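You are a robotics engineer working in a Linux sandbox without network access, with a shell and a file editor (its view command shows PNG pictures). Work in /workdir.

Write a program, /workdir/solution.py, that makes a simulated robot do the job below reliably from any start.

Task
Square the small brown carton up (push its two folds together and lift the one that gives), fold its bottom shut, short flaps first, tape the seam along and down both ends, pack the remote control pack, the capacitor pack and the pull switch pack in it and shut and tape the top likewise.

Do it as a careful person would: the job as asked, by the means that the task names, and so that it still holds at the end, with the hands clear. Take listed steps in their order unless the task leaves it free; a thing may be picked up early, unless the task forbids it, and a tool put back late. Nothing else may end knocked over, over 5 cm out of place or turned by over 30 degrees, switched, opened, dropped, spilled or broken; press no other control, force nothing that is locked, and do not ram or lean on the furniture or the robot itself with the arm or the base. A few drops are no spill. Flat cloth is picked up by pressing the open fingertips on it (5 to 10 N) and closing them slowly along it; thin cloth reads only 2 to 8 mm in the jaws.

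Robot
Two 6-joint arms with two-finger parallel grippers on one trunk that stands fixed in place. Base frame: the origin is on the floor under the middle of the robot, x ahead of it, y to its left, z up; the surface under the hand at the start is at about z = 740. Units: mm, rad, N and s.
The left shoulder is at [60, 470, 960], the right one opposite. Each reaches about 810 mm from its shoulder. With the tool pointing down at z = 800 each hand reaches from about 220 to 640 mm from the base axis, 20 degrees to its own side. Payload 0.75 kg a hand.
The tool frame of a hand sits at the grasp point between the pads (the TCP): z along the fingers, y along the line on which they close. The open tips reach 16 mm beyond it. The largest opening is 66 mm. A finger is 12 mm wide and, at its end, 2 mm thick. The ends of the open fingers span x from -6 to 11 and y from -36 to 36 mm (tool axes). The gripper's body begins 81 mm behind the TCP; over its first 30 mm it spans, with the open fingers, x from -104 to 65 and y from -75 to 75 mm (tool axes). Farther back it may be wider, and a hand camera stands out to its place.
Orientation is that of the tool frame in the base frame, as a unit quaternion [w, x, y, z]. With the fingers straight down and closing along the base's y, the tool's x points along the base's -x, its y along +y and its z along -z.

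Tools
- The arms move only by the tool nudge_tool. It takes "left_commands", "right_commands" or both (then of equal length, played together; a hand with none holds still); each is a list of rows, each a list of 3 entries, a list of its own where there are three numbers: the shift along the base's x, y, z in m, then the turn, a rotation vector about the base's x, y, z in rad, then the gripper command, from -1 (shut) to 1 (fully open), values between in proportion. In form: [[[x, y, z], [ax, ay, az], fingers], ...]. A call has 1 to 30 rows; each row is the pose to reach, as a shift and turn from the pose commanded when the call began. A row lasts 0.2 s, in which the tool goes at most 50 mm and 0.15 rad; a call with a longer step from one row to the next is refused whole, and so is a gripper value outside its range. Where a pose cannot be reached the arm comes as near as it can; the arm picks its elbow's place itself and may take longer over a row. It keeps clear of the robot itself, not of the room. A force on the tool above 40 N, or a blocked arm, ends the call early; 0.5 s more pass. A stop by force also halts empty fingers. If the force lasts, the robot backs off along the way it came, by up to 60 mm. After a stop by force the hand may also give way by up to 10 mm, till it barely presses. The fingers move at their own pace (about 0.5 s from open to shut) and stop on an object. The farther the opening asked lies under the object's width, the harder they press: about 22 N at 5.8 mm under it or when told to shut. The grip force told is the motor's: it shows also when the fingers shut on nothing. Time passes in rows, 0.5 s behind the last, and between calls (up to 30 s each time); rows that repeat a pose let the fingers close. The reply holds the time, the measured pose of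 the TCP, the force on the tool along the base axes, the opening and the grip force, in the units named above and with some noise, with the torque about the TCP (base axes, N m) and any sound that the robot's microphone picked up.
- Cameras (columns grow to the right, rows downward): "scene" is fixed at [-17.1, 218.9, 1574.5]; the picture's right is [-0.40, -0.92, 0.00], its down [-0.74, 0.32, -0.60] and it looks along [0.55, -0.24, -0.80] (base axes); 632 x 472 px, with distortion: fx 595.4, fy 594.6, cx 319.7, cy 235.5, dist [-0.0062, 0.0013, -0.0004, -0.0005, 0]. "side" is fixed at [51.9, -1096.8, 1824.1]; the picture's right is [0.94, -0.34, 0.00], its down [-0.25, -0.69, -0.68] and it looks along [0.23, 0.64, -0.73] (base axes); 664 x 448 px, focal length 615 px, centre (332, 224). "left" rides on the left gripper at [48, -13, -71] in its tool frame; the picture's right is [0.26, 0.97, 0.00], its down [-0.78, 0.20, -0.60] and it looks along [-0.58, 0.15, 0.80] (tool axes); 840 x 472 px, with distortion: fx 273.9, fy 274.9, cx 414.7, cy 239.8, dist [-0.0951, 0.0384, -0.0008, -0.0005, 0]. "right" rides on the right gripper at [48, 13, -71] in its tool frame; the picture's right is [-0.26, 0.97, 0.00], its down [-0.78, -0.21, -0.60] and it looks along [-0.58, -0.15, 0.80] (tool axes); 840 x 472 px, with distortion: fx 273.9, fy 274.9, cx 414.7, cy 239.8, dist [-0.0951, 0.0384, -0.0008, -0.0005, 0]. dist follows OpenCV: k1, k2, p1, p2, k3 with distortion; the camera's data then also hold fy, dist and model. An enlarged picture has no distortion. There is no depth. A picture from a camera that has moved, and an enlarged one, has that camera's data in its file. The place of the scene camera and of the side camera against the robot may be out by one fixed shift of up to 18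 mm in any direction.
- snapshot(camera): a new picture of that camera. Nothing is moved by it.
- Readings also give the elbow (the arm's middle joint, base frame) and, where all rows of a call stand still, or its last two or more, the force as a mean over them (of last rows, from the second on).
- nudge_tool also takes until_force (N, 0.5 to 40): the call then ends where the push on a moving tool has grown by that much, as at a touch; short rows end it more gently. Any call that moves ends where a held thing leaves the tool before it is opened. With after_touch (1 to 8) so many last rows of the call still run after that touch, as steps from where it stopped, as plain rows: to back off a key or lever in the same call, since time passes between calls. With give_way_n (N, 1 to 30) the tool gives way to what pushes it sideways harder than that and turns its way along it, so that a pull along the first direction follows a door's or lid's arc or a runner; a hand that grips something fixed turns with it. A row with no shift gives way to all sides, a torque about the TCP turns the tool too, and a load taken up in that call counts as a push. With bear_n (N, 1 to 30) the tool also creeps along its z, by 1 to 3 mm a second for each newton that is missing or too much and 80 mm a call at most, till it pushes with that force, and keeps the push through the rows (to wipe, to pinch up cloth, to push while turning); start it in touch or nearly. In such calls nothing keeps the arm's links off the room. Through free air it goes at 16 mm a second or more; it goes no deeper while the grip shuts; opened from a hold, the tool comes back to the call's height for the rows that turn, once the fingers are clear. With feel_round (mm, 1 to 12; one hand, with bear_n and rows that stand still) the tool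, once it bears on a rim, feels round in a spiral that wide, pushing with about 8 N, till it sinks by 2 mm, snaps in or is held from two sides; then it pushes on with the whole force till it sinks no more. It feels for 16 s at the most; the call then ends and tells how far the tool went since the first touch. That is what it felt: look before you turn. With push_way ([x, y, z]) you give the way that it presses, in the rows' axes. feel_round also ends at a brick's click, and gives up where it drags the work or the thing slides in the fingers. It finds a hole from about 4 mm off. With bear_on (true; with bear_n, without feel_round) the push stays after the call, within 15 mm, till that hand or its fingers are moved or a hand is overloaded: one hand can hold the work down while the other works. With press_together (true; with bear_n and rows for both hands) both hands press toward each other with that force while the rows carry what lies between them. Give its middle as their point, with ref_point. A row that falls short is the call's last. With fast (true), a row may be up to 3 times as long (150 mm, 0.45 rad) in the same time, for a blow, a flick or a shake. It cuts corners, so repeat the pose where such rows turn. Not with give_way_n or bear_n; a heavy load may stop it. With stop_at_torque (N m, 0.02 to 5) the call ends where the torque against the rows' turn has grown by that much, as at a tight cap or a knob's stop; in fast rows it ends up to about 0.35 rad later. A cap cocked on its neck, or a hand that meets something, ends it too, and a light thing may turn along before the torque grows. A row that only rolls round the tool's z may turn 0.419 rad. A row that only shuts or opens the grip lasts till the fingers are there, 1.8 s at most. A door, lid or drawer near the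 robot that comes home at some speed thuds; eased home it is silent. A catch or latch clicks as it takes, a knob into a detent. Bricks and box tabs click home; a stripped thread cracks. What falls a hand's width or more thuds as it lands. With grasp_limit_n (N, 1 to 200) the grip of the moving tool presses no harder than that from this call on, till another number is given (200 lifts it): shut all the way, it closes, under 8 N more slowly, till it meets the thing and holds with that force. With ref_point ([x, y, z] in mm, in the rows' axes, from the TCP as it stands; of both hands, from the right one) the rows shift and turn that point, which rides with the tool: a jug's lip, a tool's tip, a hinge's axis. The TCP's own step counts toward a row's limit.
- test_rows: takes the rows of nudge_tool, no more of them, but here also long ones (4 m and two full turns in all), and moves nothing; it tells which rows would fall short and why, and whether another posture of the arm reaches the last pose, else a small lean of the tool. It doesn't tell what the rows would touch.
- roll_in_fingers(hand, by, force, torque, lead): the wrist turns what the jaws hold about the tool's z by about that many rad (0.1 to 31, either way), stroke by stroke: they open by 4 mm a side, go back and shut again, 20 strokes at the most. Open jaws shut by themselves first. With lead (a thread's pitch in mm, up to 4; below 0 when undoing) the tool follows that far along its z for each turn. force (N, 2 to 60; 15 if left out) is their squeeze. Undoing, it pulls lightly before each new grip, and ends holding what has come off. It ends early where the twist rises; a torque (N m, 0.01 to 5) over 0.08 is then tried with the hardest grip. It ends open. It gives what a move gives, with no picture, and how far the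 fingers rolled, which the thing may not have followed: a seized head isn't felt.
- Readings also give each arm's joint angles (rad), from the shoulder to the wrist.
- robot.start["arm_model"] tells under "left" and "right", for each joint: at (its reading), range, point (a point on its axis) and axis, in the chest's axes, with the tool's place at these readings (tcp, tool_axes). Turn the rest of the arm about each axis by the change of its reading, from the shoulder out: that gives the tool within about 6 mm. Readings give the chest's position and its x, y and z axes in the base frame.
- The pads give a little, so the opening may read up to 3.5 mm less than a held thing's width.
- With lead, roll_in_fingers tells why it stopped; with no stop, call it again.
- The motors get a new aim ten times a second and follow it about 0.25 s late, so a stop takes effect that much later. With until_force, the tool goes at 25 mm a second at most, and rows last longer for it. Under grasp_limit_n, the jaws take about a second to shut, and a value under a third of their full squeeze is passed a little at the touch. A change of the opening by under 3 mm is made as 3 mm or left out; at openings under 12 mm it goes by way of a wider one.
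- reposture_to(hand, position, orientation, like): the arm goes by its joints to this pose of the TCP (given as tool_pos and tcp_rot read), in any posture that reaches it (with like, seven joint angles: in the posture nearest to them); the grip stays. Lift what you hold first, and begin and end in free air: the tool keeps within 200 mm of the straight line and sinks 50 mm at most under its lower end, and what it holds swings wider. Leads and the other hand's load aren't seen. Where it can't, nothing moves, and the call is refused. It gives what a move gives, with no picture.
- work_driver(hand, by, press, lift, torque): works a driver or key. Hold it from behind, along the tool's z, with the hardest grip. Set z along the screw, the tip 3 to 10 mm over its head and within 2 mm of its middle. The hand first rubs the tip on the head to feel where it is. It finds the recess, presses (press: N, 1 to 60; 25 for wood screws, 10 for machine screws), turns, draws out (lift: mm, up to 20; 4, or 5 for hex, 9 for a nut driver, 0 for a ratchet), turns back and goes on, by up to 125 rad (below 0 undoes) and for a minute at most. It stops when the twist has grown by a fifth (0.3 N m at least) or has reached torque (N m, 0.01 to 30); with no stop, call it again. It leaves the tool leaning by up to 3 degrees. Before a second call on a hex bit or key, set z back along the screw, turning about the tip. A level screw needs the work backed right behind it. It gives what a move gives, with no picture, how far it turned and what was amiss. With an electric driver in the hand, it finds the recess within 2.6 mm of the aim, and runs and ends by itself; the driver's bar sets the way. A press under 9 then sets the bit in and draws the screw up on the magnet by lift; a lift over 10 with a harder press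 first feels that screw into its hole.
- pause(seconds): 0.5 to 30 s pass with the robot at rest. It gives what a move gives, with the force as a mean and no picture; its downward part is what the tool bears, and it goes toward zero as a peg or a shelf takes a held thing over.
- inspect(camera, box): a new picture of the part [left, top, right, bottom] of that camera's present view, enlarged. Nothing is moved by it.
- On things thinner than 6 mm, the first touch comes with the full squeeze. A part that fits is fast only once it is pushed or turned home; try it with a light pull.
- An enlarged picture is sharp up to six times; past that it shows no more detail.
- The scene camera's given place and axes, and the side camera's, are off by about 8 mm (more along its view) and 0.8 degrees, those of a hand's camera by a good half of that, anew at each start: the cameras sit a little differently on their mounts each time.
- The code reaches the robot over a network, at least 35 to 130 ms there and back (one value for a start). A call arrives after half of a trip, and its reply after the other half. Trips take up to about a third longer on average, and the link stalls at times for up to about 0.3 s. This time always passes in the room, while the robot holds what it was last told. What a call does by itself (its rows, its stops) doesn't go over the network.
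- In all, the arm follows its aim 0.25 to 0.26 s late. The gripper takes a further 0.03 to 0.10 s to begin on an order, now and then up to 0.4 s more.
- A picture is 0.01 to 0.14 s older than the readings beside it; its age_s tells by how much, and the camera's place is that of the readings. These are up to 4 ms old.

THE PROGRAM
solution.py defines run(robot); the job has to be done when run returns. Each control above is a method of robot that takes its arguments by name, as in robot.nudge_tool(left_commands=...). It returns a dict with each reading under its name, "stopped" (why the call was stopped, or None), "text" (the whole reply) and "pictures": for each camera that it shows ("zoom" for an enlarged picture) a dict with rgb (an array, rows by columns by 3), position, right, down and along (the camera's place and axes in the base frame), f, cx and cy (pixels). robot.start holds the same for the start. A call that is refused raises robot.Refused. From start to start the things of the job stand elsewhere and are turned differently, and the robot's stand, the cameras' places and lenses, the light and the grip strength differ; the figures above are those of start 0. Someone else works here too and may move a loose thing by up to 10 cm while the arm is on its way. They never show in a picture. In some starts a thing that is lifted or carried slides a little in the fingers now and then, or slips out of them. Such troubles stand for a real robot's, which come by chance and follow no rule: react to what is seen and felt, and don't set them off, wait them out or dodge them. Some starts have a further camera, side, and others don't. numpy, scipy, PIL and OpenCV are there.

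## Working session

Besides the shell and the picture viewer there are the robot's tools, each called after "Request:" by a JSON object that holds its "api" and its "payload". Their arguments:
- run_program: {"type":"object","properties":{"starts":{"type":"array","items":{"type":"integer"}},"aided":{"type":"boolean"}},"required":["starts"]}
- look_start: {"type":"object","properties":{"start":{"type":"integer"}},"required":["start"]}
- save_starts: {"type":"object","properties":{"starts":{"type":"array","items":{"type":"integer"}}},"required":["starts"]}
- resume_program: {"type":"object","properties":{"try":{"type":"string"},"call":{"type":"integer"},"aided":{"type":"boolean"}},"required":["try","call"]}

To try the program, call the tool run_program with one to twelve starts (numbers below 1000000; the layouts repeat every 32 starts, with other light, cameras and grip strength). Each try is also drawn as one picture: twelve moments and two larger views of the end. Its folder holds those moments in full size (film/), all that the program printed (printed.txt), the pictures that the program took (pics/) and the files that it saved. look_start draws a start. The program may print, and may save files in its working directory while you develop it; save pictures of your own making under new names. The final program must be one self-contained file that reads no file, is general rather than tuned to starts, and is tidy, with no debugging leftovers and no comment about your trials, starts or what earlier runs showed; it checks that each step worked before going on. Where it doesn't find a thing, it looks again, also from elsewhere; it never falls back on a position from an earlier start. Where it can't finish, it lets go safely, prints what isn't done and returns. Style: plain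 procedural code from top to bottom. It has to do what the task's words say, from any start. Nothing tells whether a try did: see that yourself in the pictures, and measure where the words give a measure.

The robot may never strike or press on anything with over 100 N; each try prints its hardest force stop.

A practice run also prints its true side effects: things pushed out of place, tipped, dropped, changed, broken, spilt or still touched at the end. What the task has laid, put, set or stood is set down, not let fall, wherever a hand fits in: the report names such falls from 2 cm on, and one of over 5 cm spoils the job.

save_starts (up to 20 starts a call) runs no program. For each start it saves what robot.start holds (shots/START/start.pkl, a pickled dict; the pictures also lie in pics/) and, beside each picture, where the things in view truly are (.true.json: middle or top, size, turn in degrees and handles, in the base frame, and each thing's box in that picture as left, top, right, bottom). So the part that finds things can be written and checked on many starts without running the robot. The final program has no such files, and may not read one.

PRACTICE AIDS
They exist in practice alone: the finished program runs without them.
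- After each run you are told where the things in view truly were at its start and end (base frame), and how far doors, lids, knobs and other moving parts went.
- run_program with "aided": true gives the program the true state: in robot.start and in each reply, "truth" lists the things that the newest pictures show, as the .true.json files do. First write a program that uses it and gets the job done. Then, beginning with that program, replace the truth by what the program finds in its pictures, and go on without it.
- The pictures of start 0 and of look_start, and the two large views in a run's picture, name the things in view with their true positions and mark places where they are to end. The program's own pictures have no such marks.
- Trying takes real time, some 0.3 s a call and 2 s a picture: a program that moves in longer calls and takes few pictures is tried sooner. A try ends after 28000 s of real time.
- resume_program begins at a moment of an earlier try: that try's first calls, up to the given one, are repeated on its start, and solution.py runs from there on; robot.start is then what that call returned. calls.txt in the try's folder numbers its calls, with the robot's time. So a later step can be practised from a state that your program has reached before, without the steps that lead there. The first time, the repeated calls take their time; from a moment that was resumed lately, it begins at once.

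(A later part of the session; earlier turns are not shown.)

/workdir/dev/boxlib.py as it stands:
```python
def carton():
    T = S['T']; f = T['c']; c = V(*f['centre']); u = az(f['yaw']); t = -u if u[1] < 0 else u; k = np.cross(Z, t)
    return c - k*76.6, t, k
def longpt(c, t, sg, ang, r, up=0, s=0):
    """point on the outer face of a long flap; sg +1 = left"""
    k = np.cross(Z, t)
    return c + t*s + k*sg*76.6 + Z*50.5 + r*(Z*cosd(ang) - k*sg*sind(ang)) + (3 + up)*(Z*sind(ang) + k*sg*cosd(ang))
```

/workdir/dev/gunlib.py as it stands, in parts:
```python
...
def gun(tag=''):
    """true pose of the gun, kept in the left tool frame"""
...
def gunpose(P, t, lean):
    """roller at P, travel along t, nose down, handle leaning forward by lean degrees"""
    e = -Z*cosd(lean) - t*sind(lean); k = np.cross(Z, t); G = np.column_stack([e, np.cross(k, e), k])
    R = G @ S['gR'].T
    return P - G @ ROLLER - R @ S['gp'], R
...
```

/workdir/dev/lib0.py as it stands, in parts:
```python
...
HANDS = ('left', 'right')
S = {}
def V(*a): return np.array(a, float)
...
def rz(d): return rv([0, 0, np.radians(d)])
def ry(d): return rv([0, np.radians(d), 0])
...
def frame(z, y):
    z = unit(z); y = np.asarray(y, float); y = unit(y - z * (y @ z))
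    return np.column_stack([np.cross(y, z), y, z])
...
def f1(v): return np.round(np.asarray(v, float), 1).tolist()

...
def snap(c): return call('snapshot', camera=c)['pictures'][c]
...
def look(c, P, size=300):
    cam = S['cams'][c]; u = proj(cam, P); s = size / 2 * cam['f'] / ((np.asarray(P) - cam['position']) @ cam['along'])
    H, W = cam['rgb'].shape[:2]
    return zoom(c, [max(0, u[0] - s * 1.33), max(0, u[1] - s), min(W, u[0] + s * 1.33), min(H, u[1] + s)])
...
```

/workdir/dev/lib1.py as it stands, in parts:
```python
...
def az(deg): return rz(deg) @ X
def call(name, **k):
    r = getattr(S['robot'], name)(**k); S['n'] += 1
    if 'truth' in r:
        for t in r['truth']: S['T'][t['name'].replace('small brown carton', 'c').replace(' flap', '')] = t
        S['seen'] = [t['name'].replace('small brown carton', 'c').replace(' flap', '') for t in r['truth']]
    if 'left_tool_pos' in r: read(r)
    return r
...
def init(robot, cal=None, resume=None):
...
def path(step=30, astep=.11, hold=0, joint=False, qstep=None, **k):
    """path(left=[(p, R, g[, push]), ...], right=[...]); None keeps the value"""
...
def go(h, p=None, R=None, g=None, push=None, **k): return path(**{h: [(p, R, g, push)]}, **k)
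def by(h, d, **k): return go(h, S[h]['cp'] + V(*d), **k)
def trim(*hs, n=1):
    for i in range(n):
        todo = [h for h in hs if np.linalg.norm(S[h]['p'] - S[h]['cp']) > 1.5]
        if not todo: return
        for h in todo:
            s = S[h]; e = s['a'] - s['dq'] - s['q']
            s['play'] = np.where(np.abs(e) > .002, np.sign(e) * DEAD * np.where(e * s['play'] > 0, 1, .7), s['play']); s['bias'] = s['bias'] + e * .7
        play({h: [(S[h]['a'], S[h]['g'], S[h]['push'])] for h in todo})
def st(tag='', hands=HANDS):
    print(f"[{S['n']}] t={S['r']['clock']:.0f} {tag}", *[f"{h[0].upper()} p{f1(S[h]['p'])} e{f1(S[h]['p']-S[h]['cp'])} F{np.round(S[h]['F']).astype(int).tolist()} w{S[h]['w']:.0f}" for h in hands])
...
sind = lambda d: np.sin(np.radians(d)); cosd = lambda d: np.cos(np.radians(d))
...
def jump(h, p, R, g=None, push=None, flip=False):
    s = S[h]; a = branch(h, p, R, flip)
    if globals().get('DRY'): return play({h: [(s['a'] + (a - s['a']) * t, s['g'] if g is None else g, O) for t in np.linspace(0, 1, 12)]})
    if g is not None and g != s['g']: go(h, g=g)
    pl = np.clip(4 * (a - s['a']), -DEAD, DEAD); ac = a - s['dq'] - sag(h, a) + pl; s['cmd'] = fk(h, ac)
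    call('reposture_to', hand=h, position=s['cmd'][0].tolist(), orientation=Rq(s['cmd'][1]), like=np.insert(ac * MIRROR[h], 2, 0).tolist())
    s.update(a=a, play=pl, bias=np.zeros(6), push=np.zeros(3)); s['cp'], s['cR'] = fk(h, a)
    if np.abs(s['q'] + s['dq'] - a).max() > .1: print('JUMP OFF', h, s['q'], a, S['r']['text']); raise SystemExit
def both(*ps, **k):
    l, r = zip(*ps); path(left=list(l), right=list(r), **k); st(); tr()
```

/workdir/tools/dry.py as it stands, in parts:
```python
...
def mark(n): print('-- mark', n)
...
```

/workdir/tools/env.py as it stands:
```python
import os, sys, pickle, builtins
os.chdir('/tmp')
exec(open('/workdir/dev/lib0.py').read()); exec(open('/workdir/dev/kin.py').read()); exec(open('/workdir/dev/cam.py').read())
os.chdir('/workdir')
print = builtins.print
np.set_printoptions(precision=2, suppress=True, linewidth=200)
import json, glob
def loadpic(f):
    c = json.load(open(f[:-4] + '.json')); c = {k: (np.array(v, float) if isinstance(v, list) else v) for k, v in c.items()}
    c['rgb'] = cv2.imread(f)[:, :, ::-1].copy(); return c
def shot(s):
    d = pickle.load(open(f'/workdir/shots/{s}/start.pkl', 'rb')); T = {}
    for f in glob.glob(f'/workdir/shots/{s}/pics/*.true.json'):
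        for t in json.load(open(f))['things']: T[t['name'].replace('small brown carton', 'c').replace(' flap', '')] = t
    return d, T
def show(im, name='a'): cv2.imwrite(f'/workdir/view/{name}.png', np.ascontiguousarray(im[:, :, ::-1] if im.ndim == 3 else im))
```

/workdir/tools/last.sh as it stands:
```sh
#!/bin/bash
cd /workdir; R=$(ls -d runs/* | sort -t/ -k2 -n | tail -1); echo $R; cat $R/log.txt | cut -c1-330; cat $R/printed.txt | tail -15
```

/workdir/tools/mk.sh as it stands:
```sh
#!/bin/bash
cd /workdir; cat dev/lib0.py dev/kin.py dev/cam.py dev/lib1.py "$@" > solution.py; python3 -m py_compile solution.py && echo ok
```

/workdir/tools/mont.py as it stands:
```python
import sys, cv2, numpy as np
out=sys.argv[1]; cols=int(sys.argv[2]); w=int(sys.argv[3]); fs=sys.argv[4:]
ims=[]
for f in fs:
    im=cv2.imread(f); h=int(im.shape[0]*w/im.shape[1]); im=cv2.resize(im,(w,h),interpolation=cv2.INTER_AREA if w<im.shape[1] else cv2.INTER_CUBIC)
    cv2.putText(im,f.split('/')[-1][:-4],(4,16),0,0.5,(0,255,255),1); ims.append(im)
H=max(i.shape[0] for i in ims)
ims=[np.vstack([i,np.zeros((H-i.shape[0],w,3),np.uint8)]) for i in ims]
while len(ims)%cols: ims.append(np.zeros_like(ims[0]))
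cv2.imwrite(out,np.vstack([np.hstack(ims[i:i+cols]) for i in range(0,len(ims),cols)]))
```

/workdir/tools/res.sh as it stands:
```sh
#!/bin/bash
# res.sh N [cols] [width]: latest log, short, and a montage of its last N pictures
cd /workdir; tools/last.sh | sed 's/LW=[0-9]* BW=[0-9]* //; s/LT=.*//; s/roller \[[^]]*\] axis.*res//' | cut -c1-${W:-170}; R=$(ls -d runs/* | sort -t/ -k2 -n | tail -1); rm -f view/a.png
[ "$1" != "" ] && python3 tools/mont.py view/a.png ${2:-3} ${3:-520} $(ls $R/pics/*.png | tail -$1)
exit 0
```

```bash
cd /workdir; cat >> dev/steps.py <<'EOF'
def put_gun(g, yaw):
    e = az(yaw); n = np.cross(Z, e); R = frame(-Z, -n); N = g + e*145 - n*16.5; N[2] = 741
    arc = lambda b, up=0: (N - e*(195*cosd(b) - 16*sind(b)) + Z*(195*sind(b) + 16*cosd(b) + up), R)
    go('left', *gunpose(V(400, 330, 930), az(90), 0), joint=True)
    go('left', *arc(46, 60), joint=True); go('left', *arc(46, 10), step=12); gun()
    S['left'].update(at=O, load=1.5)
    path(left=[arc(b) for b in (46, 40, 30)], step=8, grasp_limit_n=13); gun(); st(); S['left']['load'] = 0
    path(left=[arc(b) for b in (20, 10, 0)], step=8, hold=1); gun(); st()
    go('left', g=.5, hold=2, grasp_limit_n=200); S['holding'] = 0; by('left', Z*150); print(S['T']['red tape gun'])
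def clamp(xy, psi, a, F=0, d=0, up=0):
    M = rz(psi - 90) @ ry(a); o, t, w = M.T; out = []
    zc = 740 + 78*abs(cosd(a)) + (127*sind(a) if a > 0 else -54*sind(a)) + up
    sw = np.interp(a, [-90, -60, -30, 0, 30, 60, 90], [30, 20, 8, 0, -5, -12, -20 - (90 - psi)/6])
    for sg in (1, -1):
        z = -sg*t*cosd(sw) - o*sind(sw); R = frame(z, np.cross(z, -o*sg)); tip = V(5.5*np.sign(sw)*sg*min(1, abs(sw)/5), 0, 16)
        out.append((V(*xy, zc) + t*sg*(111.7 + d) + o*15 + w*14 - R @ tip, R, .7, -t*sg*F))
    return out
def flip(xy):
    c, t, k = carton(); psi = np.degrees(np.arctan2(t[1], t[0])); c = c[:2]
    for h, p in zip(HANDS, clamp(c, psi, 90, 0, 35, 130)): jump(h, *p, flip=h == 'right')
    both(clamp(c, psi, 90, 0, 20)); trim('left', 'right')
    both(clamp(c, psi, 90), clamp(c, psi, 90, 8), step=6, hold=1)
    both(*[clamp(c + (xy - c)*u, psi + (90 - psi)*u, 90, 8, 0, 2) for u in np.linspace(0, 1, 7)], step=15, qstep=.08)
    for a0 in (90, 45, 0, -45): both(*[clamp(xy, 90, a, 8, 0, 2) for a in np.linspace(a0, a0 - 45, 6)], step=15, qstep=.08)
    both(clamp(xy, 90, -90, 8), clamp(xy, 90, -90), clamp(xy, 90, -90, 0, 20, 5), clamp(xy, 90, -90, 0, 40, 150), step=12)
EOF
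cat > dev/e30.py <<'EOF'
def run(robot):
    init(robot, resume='/workdir/runs/051_start24/f.pkl'); T = S['T']
    path(left=[(S['left']['cp'] + V(0, 40, 50),)], right=[(S['right']['cp'] + V(0, -60, 80), None, None, O)])
    put_gun(V(418, 355, 769), 10); mark('a')
    look('scene', V(340, 20, 880), 350)
    flip(V(365, 0)); look('scene', V(340, 20, 820), 450); mark('b')
EOF
python3 tools/dry.py dev/gunlib.py dev/boxlib.py dev/steps.py dev/e30.py | cut -c1-220| tail -22; tools/mk.sh dev/gunlib.py dev/boxlib.py dev/steps.py dev/e30.py
```

```text
L3 n4 gap 314 | l tab 204 D 509..524 J4 -41>-41 J5 62..70 J6 21>20 | r tab 206 D 419..421 J4 12>12 J5 45..55 J6 154>151 
L64 n12 gap 318 | l tab 206 D 414..517 J4 -35>33 J5 60..69 J6 14>-51 
L65 n30 gap 298 | l tab 204 D 415..446 J4 32>0 J5 61..72 J6 -44>152 
L65 n5 gap 374 | l tab 167 D 427..442 J4 0>0 J5 64..71 J6 152>152 
L67 n10 gap 380 | l tab 117 D 382..425 J4 0>0 J5 52..63 J6 152>149 
L68 n16 gap 379 | l tab 22 D 342..377 J4 0>0 J5 33..51 J6 149>146 
L69 n3 gap 395 | l tab 22 D 342..342 J4 0>0 J5 33..33 J6 146>146 
L118 n5 gap 355 | l tab 52 D 343..372 J4 0>0 J5 38..60 J6 146>146 
{'name': 'red tape gun', 'centre': [476.0, 161.0, 1065.0], 'size': [307.0, 125.0, 58.0], 'yaw': -136.0, 'tilt': 88, 'foot_top_z': [899.0, 1231.0], 'handles': [[517.0, 203.0, 1140.0]]}
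-- mark a
L80 n12 gap 265 | l tab 172 D 372..575 J4 0>-59 J5 60..106 J6 146>-74 
L80 n12 gap 249 | r tab 213 D 277..420 J4 12>80 J5 -28..55 J6 151>-62 
L154 n5 gap 286 | l tab 66 D 556..569 J4 -58>-57 J5 95..104 J6 -71>-59 | r tab 103 stand 52 box 29 D 258..269 J4 69>40 J5 -43..-30 J6 -50>-17 
L154 n6 gap 246 | l tab 66 box 11 D 550..554 J4 -57>-58 J5 93..95 J6 -59>-59 | r tab 103 stand 52 box 9 D 264..277 J4 40>39 J5 -43..-41 J6 -17>-18 
L154 n33 gap 245 | l tab 49 box -19 D 357..550 J4 -58>-102 J5 60..93 J6 -59>-32 | r tab 93 stand 59 box -2 D 259..357 J4 39>-78 J5 -60..-41 J6 -18>32 
L154 n21 gap 252 | l tab 49 box -18 D 335..357 J4 -102>-117 J5 60..72 J6 -32>23 | r tab 93 box 27 D 335..357 J4 -78>-63 J5 -72..-60 J6 32>-23 
L154 n21 gap 260 | l tab 17 box -18 D 336..372 J4 -117>-113 J5 72..83 J6 23>74 | r tab 17 D 336..372 J4 -63>-67 J5 -83..-72 J6 -23>-74 
L154 n11 gap 256 | l tab 17 box -20 D 372..383 J4 -113>-97 J5 75..83 J6 74>105 | r tab 17 D 372..383 J4 -67>-83 J5 -83..-75 J6 -74>-105 
L154 n15 gap 243 | l tab 67 box -20 D 341..383 J4 -97>-103 J5 50..75 J6 105>149 | r tab 32 box 9 D 341..383 J4 -83>-77 J5 -75..-50 J6 -105>-149 
L154 n17 gap 243 | l tab 65 box -11 D 327..341 J4 -103>-77 J5 50..54 J6 149>117 | r tab 30 box 9 D 327..341 J4 -77>-103 J5 -54..-50 J6 -149>-117 
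-- mark b
ok
```

Request:
{"api": "resume_program", "payload": {"try": "051_start24", "call": 134, "aided": true}}

```text
start 24: the program ran to its end; ended at 342 s after 24 calls; force stops 0; side effects: spares carton is still touched; picture: runs/052_start24/film.png
truly, at the start (base frame, mm): small brown carton middle [378.0, 115.0, 742.0], turned -90.0 degrees; remote control pack middle [573.0, -40.0, 755.0], turned -91.0 degrees; small brown carton inside top [333.0, 115.0, 818.0], turned -90.0 degrees; capacitor pack middle [573.0, -215.0, 759.0], turned -88.0 degrees; pull switch pack middle [483.0, -225.0, 757.0], turned -91.0 degrees; small brown carton left bottom flap middle [293.0, 150.0, 748.0], turned to 0.0 degrees (shut 90.0, open 0.0); small brown carton left wall middle [378.0, 150.0, 748.0], turned to 2.0 degrees (shut 90.0, open 0.0); small brown carton front bottom flap middle [289.0, 115.0, 742.0], turned to 0.0 degrees (shut 90.0, open 0.0); small brown carton back bottom flap middle [289.0, -35.0, 751.0], turned to 0.0 degrees (shut 90.0, open 0.0); small brown carton right bottom flap middle [293.0, -70.0, 744.0], turned to -0.0 degrees (shut 90.0, open 0.0); small brown carton back wall middle [378.0, -35.0, 751.0], turned to 178.0 degrees (shut 90.0, open 0.0); small brown carton left top flap middle [463.0, 150.0, 748.0], turned to 0.0 degrees (shut 90.0, open 0.0); small brown carton right wall middle [378.0, -70.0, 744.0], turned to 2.0 degrees (shut 90.0, open 0.0); small brown carton front top flap middle [467.0, 115.0, 742.0], turned to 0.0 degrees (shut 90.0, open 0.0); small brown carton back top flap middle [467.0, -35.0, 751.0], turned to 0.0 degrees (shut 90.0, open 0.0); small brown carton right top flap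 middle [463.0, -70.0, 744.0], turned to -0.0 degrees (shut 90.0, open 0.0)
truly, at the end (base frame, mm): small brown carton middle [180.0, -11.0, 862.0], turned -93.0 degrees; remote control pack middle [573.0, -40.0, 755.0], turned -91.0 degrees; small brown carton inside top [255.0, -15.0, 909.0], turned -93.0 degrees; capacitor pack middle [573.0, -215.0, 759.0], turned -88.0 degrees; pull switch pack middle [483.0, -225.0, 757.0], turned -91.0 degrees; small brown carton right bottom flap middle [252.0, -87.0, 911.0], turned to 89.7 degrees (shut 90.0, open 0.0); small brown carton right wall middle [252.0, -126.0, 864.0], turned to 90.6 degrees (shut 90.0, open 0.0); small brown carton left bottom flap middle [259.0, 60.0, 911.0], turned to 89.7 degrees (shut 90.0, open 0.0); small brown carton left wall middle [262.0, 98.0, 864.0], turned to 90.6 degrees (shut 90.0, open 0.0); small brown carton back bottom flap middle [294.0, -15.0, 916.0], turned to 90.0 degrees (shut 90.0, open 0.0); small brown carton back wall middle [334.0, -16.0, 866.0], turned to 89.4 degrees (shut 90.0, open 0.0); small brown carton front bottom flap middle [217.0, -13.0, 914.0], turned to 90.0 degrees (shut 90.0, open 0.0); small brown carton right top flap middle [254.0, -126.0, 779.0], turned to 0.1 degrees (shut 90.0, open 0.0); small brown carton left top flap middle [264.0, 98.0, 780.0], turned to 0.0 degrees (shut 90.0, open 0.0); small brown carton back top flap middle [337.0, -17.0, 778.0], turned to -0.9 degrees (shut 90.0, open 0.0); small brown carton front top flap middle [181.0, -11.0, 774.0], turned to -1.5 degrees (shut 90.0, open 0.0)
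truly, parts that move: small brown carton left bottom flap turns from 90 (shut) to 0 (open) degrees: 0 at the start, 0 to 89.8 on the way, 89.7 at the end; small brown carton left wall turns from 90 (shut) to 0 (open) degrees: 2 at the start, 2 to 90.6 on the way, 90.6 at the end; small brown carton front bottom flap turns from 90 (shut) to 0 (open) degrees: 0 at the start, 0 to 90.1 on the way, 90 at the end; small brown carton back bottom flap turns from 90 (shut) to 0 (open) degrees: 0 at the start, 0 to 90 on the way, 90 at the end; small brown carton right bottom flap turns from 90 (shut) to 0 (open) degrees: -0 at the start, -0 to 89.8 on the way, 89.7 at the end; small brown carton back wall turns from 90 (shut) to 0 (open) degrees: 178 at the start, 89.4 to 178 on the way, 89.4 at the end; small brown carton left top flap turns from 90 (shut) to 0 (open) degrees: 0 at the start, 0 to 0 on the way, 0 at the end; small brown carton right wall turns from 90 (shut) to 0 (open) degrees: 2 at the start, 2 to 90.6 on the way, 90.6 at the end
```

```bash
cd /workdir; tools/res.sh 2 2 640
```

```text
runs/052_start24
      gun  beta 49 pry 0.3 lean -0.1 tcp in gun [-50.1, -17.0, -11.2]  1.2 w 21.7
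      gun  beta 29 pry -0.7 lean -2.7 tcp in gun [-48.8, -16.3, -8.3]  1.1 w 22.0
[139] t=292  L p[405.5, 334.0, 852.0] e[0.3, -2.0, -0.4] F[3, 0, -2] w22 R p[296.5, -117.1, 1020.3] e[3.2, -0.9, 2.8] F[1, 2, -1] w66
      gun  beta 0 pry -1.4 lean -0.2 tcp in gun [-43.5, -16.9, -10.0]  1.4 w 22.0
[140] t=296  L p[372.9, 329.6, 759.0] e[1.2, -0.5, 2.0] F[-1, 2, 18] w22 R p[296.5, -117.1, 1020.9] e[3.2, -0.9, 3.4] F[1, 2, -2] w66
{'name': 'red tape gun', 'centre': [411.0, 361.0, 769.0], 'size': [307.0, 125.0, 58.0], 'yaw': 8.0, 'tilt': 0, 'foot_top_z': [740.0, 798.0], 'handles': [[320.0, 331.0, 76
MARK a call 142
[148] t=310  L p[441.4, 108.5, 864.8] e[-0.4, -0.8, 0.5] F[1, -1, 2] w56 R p[241.6, -97.9, 866.9] e[-1.0, -0.8, 2.7] F[0, -3, 3] w56
       c [277, 69, 866] y-134 t90 RW=91 LB=90 RB=90 FB=90 BB=90 
[150] t=313  L p[435.8, 105.8, 858.8] e[7.9, 11.0, -5.4] F[16, 6, -4] w56 R p[253.7, -81.0, 862.8] e[-2.8, 1.7, -1.4] F[-9, -14, 2] w56
       c [278, 71, 866] y-134 t90 RW=91 LB=90 RB=90 FB=90 BB=90 
[152] t=321  L p[369.9, 116.3, 866.1] e[-9.1, -8.6, 1.5] F[5, -1, -5] w56 R p[370.9, -115.5, 864.5] e[-8.1, 9.4, -0.1] F[-4, -1, 3] w56
       c [181, -4, 866] y-93 t89 RW=91 LB=90 RB=90 FB=90 BB=90 
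[153] t=326  L p[370.7, 116.7, 893.2] e[-9.2, -10.0, 1.5] F[-4, 2, 2] w56 R p[369.9, -116.8, 891.5] e[-10.1, 10.0, -0.3] F[-2, -1, 2] w56
       c [183, -3, 866] y-93 t90 RW=91 LB=90 RB=90 FB=90 BB=90 
[154] t=331  L p[370.3, 117.5, 835.7] e[-9.7, -10.2, 1.7] F[-3, 1, 4] w56 R p[369.0, -116.2, 834.3] e[-11.0, 11.5, 0.3] F[-4, -2, 4] w56
       c [183, -3, 866] y-93 t90 RW=91 LB=90 RB=90 FB=90 BB=90 
[155] t=334  L p[366.0, 115.5, 864.3] e[-6.2, -10.4, 1.9] F[1, 1, -2] w56 R p[363.8, -116.4, 861.3] e[-8.4, 9.4, -1.1] F[-1, -1, -4] w56
       c [181, -6, 866] y-93 t90 RW=91 LB=90 RB=90 FB=90 BB=90 
[156] t=337  L p[345.1, 116.6, 825.8] e[-5.9, -6.2, 2.0] F[4, 1, -4] w56 R p[368.0, -126.5, 836.5] e[17.0, -3.7, 12.7] F[10, -5, 7] w55
       c [176, -11, 862] y-91 t88 RW=91 LB=90 RB=90 FB=90 BB=90 
[157] t=341  L p[350.4, 163.4, 973.0] e[-0.6, 0.6, 1.2] F[0, 0, -4] w56 R p[351.6, -161.6, 968.9] e[0.6, 1.2, -2.9] F[1, 0, -4] w56
       c [180, -11, 862] y-93 t88 RW=91 LB=90 RB=90 FB=90 BB=90 
MARK b call 158
```

View /workdir/view/a.png

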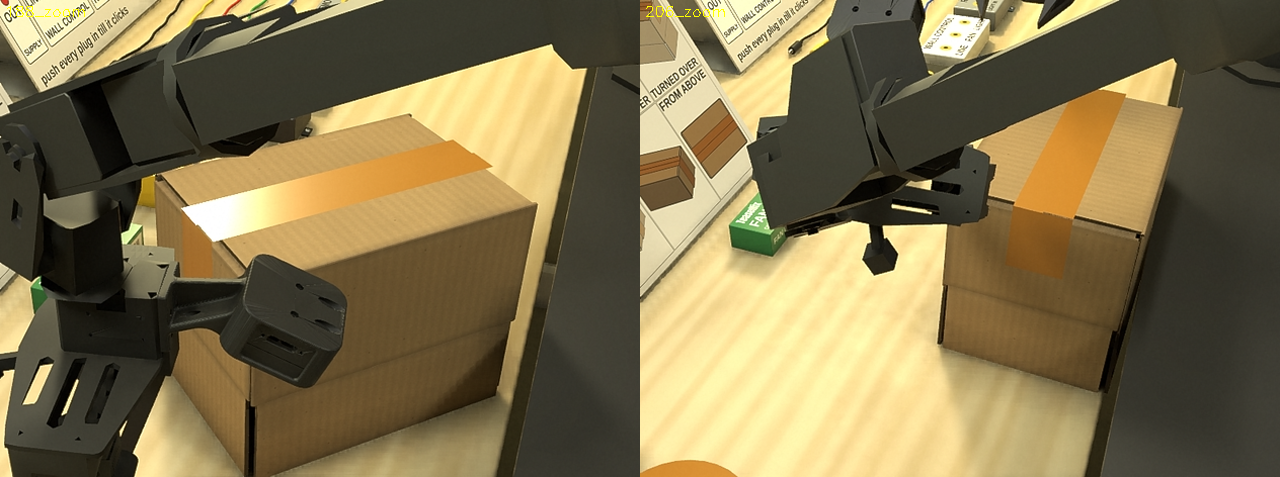

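```bash
cd /workdir; ls runs/052_start24/film; tail -25 runs/052_start24/calls.txt | cut -c1-120; grep -v '^   TEXT' runs/034_start24/log.txt | head -20 | cut -c1-200
```

```text
00_269s.png
01_269s.png
02_288s.png
03_288s.png
04_304s.png
05_304s.png
06_321s.png
07_321s.png
08_341s.png
09_341s.png
10_342s.png
11_342s.png
134 276.8 s inspect
135 278.2 s nudge_tool
136 281.4 s nudge_tool
137 288.0 s nudge_tool
138 289.7 s nudge_tool
139 292.3 s nudge_tool
140 296.2 s nudge_tool
141 297.6 s nudge_tool
142 299.2 s nudge_tool
143 299.3 s inspect
144 300.2 s nudge_tool
145 303.8 s reposture_to
146 304.9 s nudge_tool
147 308.4 s reposture_to
148 310.1 s nudge_tool
149 310.9 s nudge_tool
150 312.7 s nudge_tool
151 319.6 s nudge_tool
152 320.9 s nudge_tool
153 325.9 s nudge_tool
154 330.8 s nudge_tool
155 333.6 s nudge_tool
156 337.2 s nudge_tool
157 341.3 s nudge_tool
158 341.4 s inspect
[31] t=55  L p[376.6, 129.0, 832.6] e[-2.4, -1.3, 0.6] F[-3, 2, 4] w56 R p[378.1, -168.3, 832.4] e[-0.9, -0.0, 0.4] F[-3, -1, 3] w56
       c [379, -14, 742] y-90 t0 RW=86 LW=86 BW=94 LB=0 RB=0 FB=0 BB=0 LT=0 RT=0 FT=0 BT=0
[33] t=58  L p[383.8, 111.4, 832.7] e[4.8, 1.1, 0.7] F[-2, 12, 0] w56 R p[380.5, -147.8, 832.6] e[1.5, 0.5, 0.6] F[-1, -12, 0] w56
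       c [381, -18, 742] y-90 t0 RW=90 LW=90 BW=90 LB=0 RB=0 FB=0 BB=0 LT=0 RT=0 FT=0 BT=0
[35] t=67  L p[372.7, 141.1, 875.2] e[-6.3, -9.0, 3.4] F[-3, 2, 1] w56 R p[371.3, -98.9, 871.4] e[-7.7, 11.2, 2.9] F[-5, -3, 2] w56
       c [226, 12, 866] y-63 t90 RW=71 LW=71 BW=109 LB=-0 RB=-0 FB=0 BB=-0 LT=0 RT=-0 FT=0 BT=0
[36] t=69  L p[388.1, 138.5, 873.6] e[-10.9, -12.5, 1.8] F[-6, 2, 0] w56 R p[340.7, -97.1, 872.1] e[-4.2, 6.5, 3.0] F[4, 2, -6] w56
       c [219, 24, 866] y-67 t90 RW=72 LW=72 BW=108 LB=-0 RB=-0 FB=0 BB=-0 LT=0 RT=-0 FT=0 BT=0
[37] t=71  L p[403.4, 131.3, 874.1] e[-13.9, -15.2, 2.3] F[-6, 1, 2] w56 R p[310.8, -87.5, 874.6] e[-0.7, 3.8, 4.3] F[2, 3, -5] w56
       c [214, 44, 866] y-70 t90 RW=72 LW=72 BW=108 LB=-0 RB=-0 FB=0 BB=-0 LT=0 RT=-0 FT=0 BT=0
[38] t=74  L p[417.3, 119.9, 874.3] e[-15.5, -17.1, 2.6] F[-6, 2, 2] w56 R p[283.8, -70.8, 876.6] e[4.0, 2.7, 5.2] F[0, -2, -4] w56
       c [211, 68, 866] y-72 t90 RW=72 LW=72 BW=108 LB=-0 RB=-0 FB=0 BB=-0 LT=0 RT=-0 FT=0 BT=0
[39] t=77  L p[456.5, 166.9, 1018.2] e[3.1, 1.6, -3.6] F[2, -1, -3] w56 R p[258.2, -100.0, 1022.8] e[-1.1, 1.8, 0.7] F[-1, 1, -3] w56
       c [211, 68, 866] y-72 t90 RW=72 LW=72 BW=108 LB=-0 RB=-0 FB=0 BB=-0 LT=0 RT=-0 FT=0 BT=0
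MARK a call 39
[288.   68.5 866. ] [-0.30412653  0.95263164  0.        ]
[44] t=85  L p[244.8, 206.5, 971.4] e[0.0, 2.8, -2.3] F[1, 0, 3] w0 R p[332.2, -64.9, 974.2] e[1.0, 1.8, 0.5] F[0, 2, 3] w0
       c [211, 68, 866] y-72 t90 RW=72 LW=72 BW=108 LB=-0 RB=-0 FB=0 BB=-0 LT=0 RT=-0 FT=0 BT=0
[46] t=88  L p[268.4, 133.4, 936.8] e[1.7, -1.7, 3.1] F[0, 1, 7] w0 R p[323.5, -6.6, 938.5] e[14.3, -8.5, 4.8] F[3, -2, 8] w0
       c [220, 40, 866] y-70 t90 RW=87 LW=87 BW=93 LB=81 RB=80 FB=-2 BB=-2 LT=0 RT=-0 FT=2 BT=0
```

View /workdir/runs/052_start24/film.png

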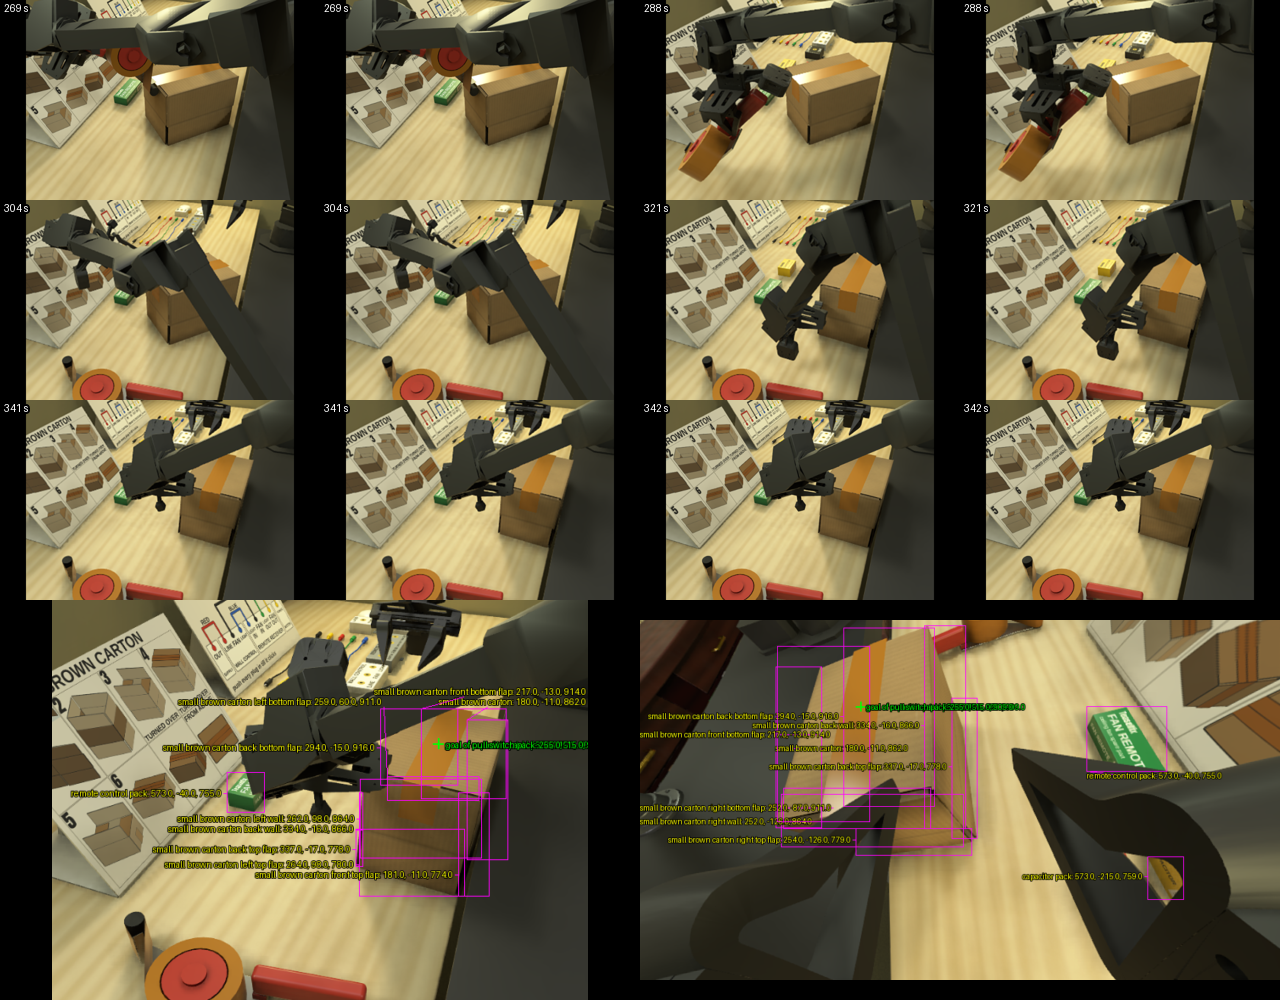

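```bash
cd /workdir
cat > dev/e31.py <<'EOF'
def run(robot):
    init(robot, resume='/workdir/runs/052_start24/a.pkl'); T = S['T']; xy = V(365, 0)
    c, t, k = carton(); psi = np.degrees(np.arctan2(t[1], t[0])); c = c[:2]
    def rel():
        c, t, k = carton(); K = np.column_stack([t, k, Z])
        print('   c', f1(c), 'psi %.0f' % np.degrees(np.arctan2(t[1], t[0])), *[f"{h[0]} {f1((S[h]['p'] + S[h]['R'] @ V(0, 0, 16) - c) @ K)} F{np.round(S[h]['F'] @ K)}" for h in HANDS])
    def b(*ps, **k):
        l, r = zip(*ps); path(left=list(l), right=list(r), **k); rel()
    for h, p in zip(HANDS, clamp(c, psi, 90, 0, 35, 130)): jump(h, *p, flip=h == 'right'); rel()
    b(clamp(c, psi, 90, 0, 25)); trim('left', 'right'); rel(); c = carton()[0][:2]
    b(clamp(c, psi, 90), step=6); b(clamp(c, psi, 90, 3), step=6, hold=1); b(clamp(c, psi, 90, 6), step=6, hold=1)
    snap('left'); snap('right')
    for u in np.linspace(0, 1, 11)[1:]:
        b(clamp(c + (xy - c)*u, psi + (90 - psi)*u, 90, 6, 0, 2), step=15, qstep=.08)
        if abs(u - .3) < .01: snap('left'); snap('right')
    mark('b')
EOF
tools/mk.sh dev/gunlib.py dev/boxlib.py dev/steps.py dev/e31.py
```

```text
ok
```

Request:
{"api": "resume_program", "payload": {"try": "052_start24", "call": 142, "aided": true}}

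```text
start 24: the program ran to its end; ended at 328 s after 23 calls; force stops 0; side effects: spares carton is still touched; spares carton left is still touched; picture: runs/053_start24/film.png
truly, at the start (base frame, mm): small brown carton middle [378.0, 115.0, 742.0], turned -90.0 degrees; remote control pack middle [573.0, -40.0, 755.0], turned -91.0 degrees; small brown carton inside top [333.0, 115.0, 818.0], turned -90.0 degrees; capacitor pack middle [573.0, -215.0, 759.0], turned -88.0 degrees; pull switch pack middle [483.0, -225.0, 757.0], turned -91.0 degrees; small brown carton left bottom flap middle [293.0, 150.0, 748.0], turned to 0.0 degrees (shut 90.0, open 0.0); small brown carton left wall middle [378.0, 150.0, 748.0], turned to 2.0 degrees (shut 90.0, open 0.0); small brown carton front bottom flap middle [289.0, 115.0, 742.0], turned to 0.0 degrees (shut 90.0, open 0.0); small brown carton back bottom flap middle [289.0, -35.0, 751.0], turned to 0.0 degrees (shut 90.0, open 0.0); small brown carton right bottom flap middle [293.0, -70.0, 744.0], turned to -0.0 degrees (shut 90.0, open 0.0); small brown carton back wall middle [378.0, -35.0, 751.0], turned to 178.0 degrees (shut 90.0, open 0.0); small brown carton left top flap middle [463.0, 150.0, 748.0], turned to 0.0 degrees (shut 90.0, open 0.0); small brown carton right wall middle [378.0, -70.0, 744.0], turned to 2.0 degrees (shut 90.0, open 0.0); small brown carton front top flap middle [467.0, 115.0, 742.0], turned to 0.0 degrees (shut 90.0, open 0.0); small brown carton back top flap middle [467.0, -35.0, 751.0], turned to 0.0 degrees (shut 90.0, open 0.0); small brown carton right top flap middle [463.0, -70.0, 744.0], turned to -0.0 degrees (shut 90.0, open 0.0)
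truly, at the end (base frame, mm): small brown carton middle [219.0, 27.0, 866.0], turned -113.0 degrees; remote control pack middle [573.0, -40.0, 755.0], turned -91.0 degrees; small brown carton inside top [290.0, -3.0, 911.0], turned -113.0 degrees; capacitor pack middle [573.0, -215.0, 759.0], turned -88.0 degrees; pull switch pack middle [483.0, -225.0, 757.0], turned -91.0 degrees; small brown carton left wall middle [334.0, 101.0, 866.0], turned to 90.6 degrees (shut 90.0, open 0.0); small brown carton back wall middle [361.0, -32.0, 866.0], turned to 89.4 degrees (shut 90.0, open 0.0); small brown carton left bottom flap middle [320.0, 65.0, 913.0], turned to 89.8 degrees (shut 90.0, open 0.0); small brown carton left top flap middle [334.0, 101.0, 782.0], turned to 0.0 degrees (shut 90.0, open 0.0); small brown carton back bottom flap middle [326.0, -17.0, 917.0], turned to 90.0 degrees (shut 90.0, open 0.0); small brown carton back top flap middle [361.0, -32.0, 778.0], turned to 0.7 degrees (shut 90.0, open 0.0); small brown carton right wall middle [246.0, -105.0, 866.0], turned to 90.6 degrees (shut 90.0, open 0.0); small brown carton right bottom flap middle [260.0, -70.0, 913.0], turned to 89.8 degrees (shut 90.0, open 0.0); small brown carton right top flap middle [246.0, -105.0, 782.0], turned to -0.0 degrees (shut 90.0, open 0.0); small brown carton front bottom flap middle [254.0, 12.0, 917.0], turned to 90.1 degrees (shut 90.0, open 0.0); small brown carton front top flap middle [219.0, 27.0, 778.0], turned to 0.6 degrees (shut 90.0, open 0.0)
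truly, parts that move: small brown carton left bottom flap turns from 90 (shut) to 0 (open) degrees: 0 at the start, 0 to 89.8 on the way, 89.8 at the end; small brown carton left wall turns from 90 (shut) to 0 (open) degrees: 2 at the start, 2 to 90.6 on the way, 90.6 at the end; small brown carton front bottom flap turns from 90 (shut) to 0 (open) degrees: 0 at the start, 0 to 90.1 on the way, 90.1 at the end; small brown carton back bottom flap turns from 90 (shut) to 0 (open) degrees: 0 at the start, 0 to 90 on the way, 90 at the end; small brown carton right bottom flap turns from 90 (shut) to 0 (open) degrees: -0 at the start, -0 to 89.8 on the way, 89.8 at the end; small brown carton back wall turns from 90 (shut) to 0 (open) degrees: 178 at the start, 89.4 to 178 on the way, 89.4 at the end; small brown carton left top flap turns from 90 (shut) to 0 (open) degrees: 0 at the start, 0 to 0 on the way, 0 at the end; small brown carton right wall turns from 90 (shut) to 0 (open) degrees: 2 at the start, 2 to 90.6 on the way, 90.6 at the end
```

```bash
cd /workdir; tools/res.sh 4 2 700
```

```text
runs/053_start24
   c [332.1, 15.8, 866.0] psi 46 l [143.5, -13.7, 123.4] F[-3. 11. -1.] r [-114.2, -63.4, 141.7] F[ 2. -0. -1.]
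   c [332.1, 15.8, 866.0] psi 46 l [144.1, -14.2, 123.8] F[-4.  7. -1.] r [-144.3, -15.6, 121.4] F[ 5.  1. -1.]
   c [332.1, 15.8, 866.0] psi 46 l [132.8, -13.4, -10.5] F[-2.  5.  2.] r [-135.2, -14.7, -6.9] F[-1. -1.  3.]
   c [332.1, 15.8, 866.0] psi 46 l [133.9, -14.8, -7.3] F[-3.  9.  2.] r [-133.6, -13.4, -8.4] F[-2. -2.  3.]
   c [332.1, 16.8, 866.0] psi 46 l [120.0, -15.0, -11.4] F[  7. -11.  -4.] r [-112.8, -10.9, -12.7] F[-8. -2.  4.]
   c [332.1, 16.8, 866.0] psi 46 l [120.5, -14.8, -11.1] F[ 9. -9. -4.] r [-112.1, -10.3, -12.8] F[-11.  -1.  -1.]
   c [333.1, 16.8, 866.0] psi 46 l [120.3, -13.6, -10.4] F[ 9. -2. -2.] r [-112.3, -9.7, -11.9] F[-15.  -1.   1.]
   c [328.7, 21.8, 866.0] psi 50 l [120.1, -24.6, -9.2] F[12. -9. -4.] r [-112.8, -20.9, -12.0] F[-5.  2. -5.]
   c [322.7, 26.1, 866.0] psi 55 l [118.8, -38.1, -10.2] F[11. -9. -4.] r [-113.8, -31.1, -11.1] F[-5.  1. -4.]
   c [314.7, 28.5, 867.0] psi 59 l [119.8, -50.2, -9.7] F[11. -8. -4.] r [-112.4, -44.8, -12.4] F[-7.  0.  3.]
   c [313.3, 29.7, 867.0] psi 60 l [120.4, -49.9, -8.8] F[12. -8. -4.] r [-111.3, -53.9, -12.0] F[-14.   1.   4.]
   c [303.4, 30.6, 867.0] psi 65 l [120.0, -64.6, -8.7] F[10. -7. -4.] r [-111.8, -68.5, -12.0] F[-14.   2.   3.]
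   c [294.5, 28.5, 867.0] psi 69 l [121.2, -75.8, -8.9] F[ 9. -7. -4.] r [-110.4, -79.7, -11.3] F[-13.   2.   3.]
   c [283.6, 26.9, 867.0] psi 74 l [120.3, -91.2, -8.7] F[10. -6. -4.] r [-111.3, -93.7, -11.8] F[-13.   3.   3.]
   c [275.6, 21.8, 868.0] psi 77 l [122.6, -101.5, -8.5] F[ 9. -5. -4.] r [-108.9, -106.3, -12.8] F[-12.   4.   2.]
   c [286.0, 5.8, 866.0] psi 70 l [125.3, -56.8, -4.4] F[ 2. -5. -4.] r [-76.0, -111.6, -5.6] F[-4.  2.  3.]
   c [289.5, -2.9, 866.0] psi 67 l [128.6, -37.6, -3.0] F[ 0. -4. -4.] r [-57.6, -113.0, -6.9] F[-3.  3.  3.]
MARK b call 165
```

View /workdir/view/a.png

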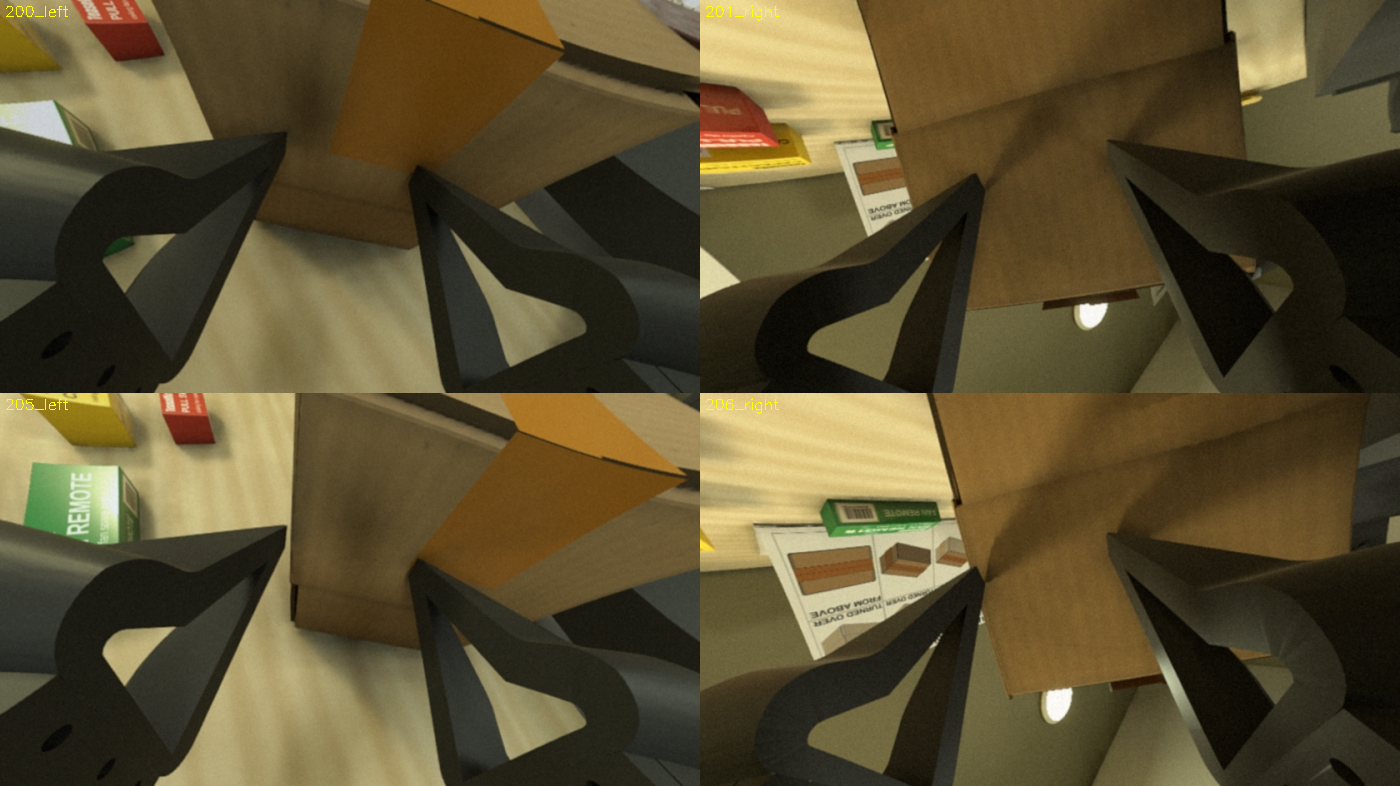

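```bash
cd /workdir; cat >> dev/steps.py <<'EOF'
def rel(tag=''):
    c, t, k = carton(); K = np.column_stack([t, k, Z]); T = S['T']
    print('  ', tag, 'c', f1(c), 'psi %.0f' % np.degrees(np.arctan2(t[1], t[0])), 'dz', T['c left wall']['centre'][2] - T['c right wall']['centre'][2], T['c']['centre'][2] - T['c back wall']['centre'][2], *[f"{h[0]} {f1((S[h]['p'] + S[h]['R'] @ V(0, 0, 16) - c) @ K)} F{np.round(S[h]['F'] @ K)}" for h in HANDS])
def b2(*ps, tag='', **k):
    l, r = zip(*ps); path(left=list(l), right=list(r), **k); rel(tag)
EOF
cat > dev/e32.py <<'EOF'
def run(robot):
    init(robot, resume='/workdir/runs/052_start24/a.pkl'); T = S['T']; xy = V(365, 0)
    c, t, k = carton(); psi = np.degrees(np.arctan2(t[1], t[0])); c = c[:2]
    for h, p in zip(HANDS, clamp(c, psi, 90, 0, 35, 130)): jump(h, *p, flip=h == 'right')
    b2(clamp(c, psi, 90, 0, 25)); trim('left', 'right'); c = carton()[0][:2] + k[:2]*14; k = k[:2]
    b2(clamp(c, psi, 90), clamp(c, psi, 90, 7), step=6, hold=1)
    b2(clamp(c - k*20, psi, 90, 7), step=6, tag='slide -k'); b2(clamp(c, psi, 90, 7), step=6, tag='back')
    b2(clamp(c, psi, 90, 7, 0, -10), step=6, tag='down 10'); b2(clamp(c, psi, 90, 7), step=6, tag='back')
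    b2(clamp(c, psi, 90, 7, 0, 25), step=6, tag='up 25'); call('pause', seconds=3); rel('wait')
    b2(clamp(c - k*20, psi, 90, 7, 0, 25), step=6, tag='air -k'); b2(clamp(c, psi, 90, 7, 0, 25), step=6, tag='back')
    for u in np.linspace(0, 1, 5)[1:]: b2(clamp(c + (xy - c)*u, psi + (90 - psi)*u, 90, 7, 0, 25), step=15, qstep=.08, tag='yaw')
    mark('b')
EOF
tools/mk.sh dev/gunlib.py dev/boxlib.py dev/steps.py dev/e32.py
```

```text
ok
```

Request:
{"api": "resume_program", "payload": {"try": "052_start24", "call": 142, "aided": true}}

```text
start 24: the program ran to its end; ended at 335 s after 19 calls; force stops 0; side effects: spares carton is still touched; spares carton left is still touched; picture: runs/054_start24/film.png
truly, at the start (base frame, mm): small brown carton middle [378.0, 115.0, 742.0], turned -90.0 degrees; remote control pack middle [573.0, -40.0, 755.0], turned -91.0 degrees; small brown carton inside top [333.0, 115.0, 818.0], turned -90.0 degrees; capacitor pack middle [573.0, -215.0, 759.0], turned -88.0 degrees; pull switch pack middle [483.0, -225.0, 757.0], turned -91.0 degrees; small brown carton left bottom flap middle [293.0, 150.0, 748.0], turned to 0.0 degrees (shut 90.0, open 0.0); small brown carton left wall middle [378.0, 150.0, 748.0], turned to 2.0 degrees (shut 90.0, open 0.0); small brown carton front bottom flap middle [289.0, 115.0, 742.0], turned to 0.0 degrees (shut 90.0, open 0.0); small brown carton back bottom flap middle [289.0, -35.0, 751.0], turned to 0.0 degrees (shut 90.0, open 0.0); small brown carton right bottom flap middle [293.0, -70.0, 744.0], turned to -0.0 degrees (shut 90.0, open 0.0); small brown carton back wall middle [378.0, -35.0, 751.0], turned to 178.0 degrees (shut 90.0, open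 0.0); small brown carton left top flap middle [463.0, 150.0, 748.0], turned to 0.0 degrees (shut 90.0, open 0.0); small brown carton right wall middle [378.0, -70.0, 744.0], turned to 2.0 degrees (shut 90.0, open 0.0); small brown carton front top flap middle [467.0, 115.0, 742.0], turned to 0.0 degrees (shut 90.0, open 0.0); small brown carton back top flap middle [467.0, -35.0, 751.0], turned to 0.0 degrees (shut 90.0, open 0.0); small brown carton right top flap middle [463.0, -70.0, 744.0], turned to -0.0 degrees (shut 90.0, open 0.0)
truly, at the end (base frame, mm): small brown carton middle [221.0, 27.0, 866.0], turned -115.0 degrees; remote control pack middle [573.0, -40.0, 755.0], turned -91.0 degrees; small brown carton inside top [291.0, -5.0, 911.0], turned -115.0 degrees; capacitor pack middle [573.0, -215.0, 759.0], turned -88.0 degrees; pull switch pack middle [483.0, -225.0, 757.0], turned -91.0 degrees; small brown carton left wall middle [338.0, 97.0, 866.0], turned to 90.6 degrees (shut 90.0, open 0.0); small brown carton left bottom flap middle [323.0, 63.0, 913.0], turned to 89.7 degrees (shut 90.0, open 0.0); small brown carton back wall middle [362.0, -35.0, 866.0], turned to 89.4 degrees (shut 90.0, open 0.0); small brown carton back bottom flap middle [327.0, -20.0, 917.0], turned to 90.0 degrees (shut 90.0, open 0.0); small brown carton left top flap middle [338.0, 97.0, 782.0], turned to 0.0 degrees (shut 90.0, open 0.0); small brown carton right bottom flap middle [260.0, -71.0, 913.0], turned to 89.7 degrees (shut 90.0, open 0.0); small brown carton right wall middle [245.0, -106.0, 866.0], turned to 90.6 degrees (shut 90.0, open 0.0); small brown carton back top flap middle [361.0, -35.0, 778.0], turned to 0.7 degrees (shut 90.0, open 0.0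); small brown carton front bottom flap middle [256.0, 11.0, 917.0], turned to 90.0 degrees (shut 90.0, open 0.0); small brown carton right top flap middle [245.0, -106.0, 782.0], turned to -0.0 degrees (shut 90.0, open 0.0); small brown carton front top flap middle [222.0, 27.0, 778.0], turned to 0.4 degrees (shut 90.0, open 0.0)
truly, parts that move: small brown carton left bottom flap turns from 90 (shut) to 0 (open) degrees: 0 at the start, 0 to 89.8 on the way, 89.7 at the end; small brown carton left wall turns from 90 (shut) to 0 (open) degrees: 2 at the start, 2 to 90.6 on the way, 90.6 at the end; small brown carton front bottom flap turns from 90 (shut) to 0 (open) degrees: 0 at the start, 0 to 90.1 on the way, 90 at the end; small brown carton back bottom flap turns from 90 (shut) to 0 (open) degrees: 0 at the start, 0 to 90 on the way, 90 at the end; small brown carton right bottom flap turns from 90 (shut) to 0 (open) degrees: -0 at the start, -0 to 89.8 on the way, 89.7 at the end; small brown carton back wall turns from 90 (shut) to 0 (open) degrees: 178 at the start, 89.4 to 178 on the way, 89.4 at the end; small brown carton left top flap turns from 90 (shut) to 0 (open) degrees: 0 at the start, 0 to 0 on the way, 0 at the end; small brown carton right wall turns from 90 (shut) to 0 (open) degrees: 2 at the start, 2 to 90.6 on the way, 90.6 at the end
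```

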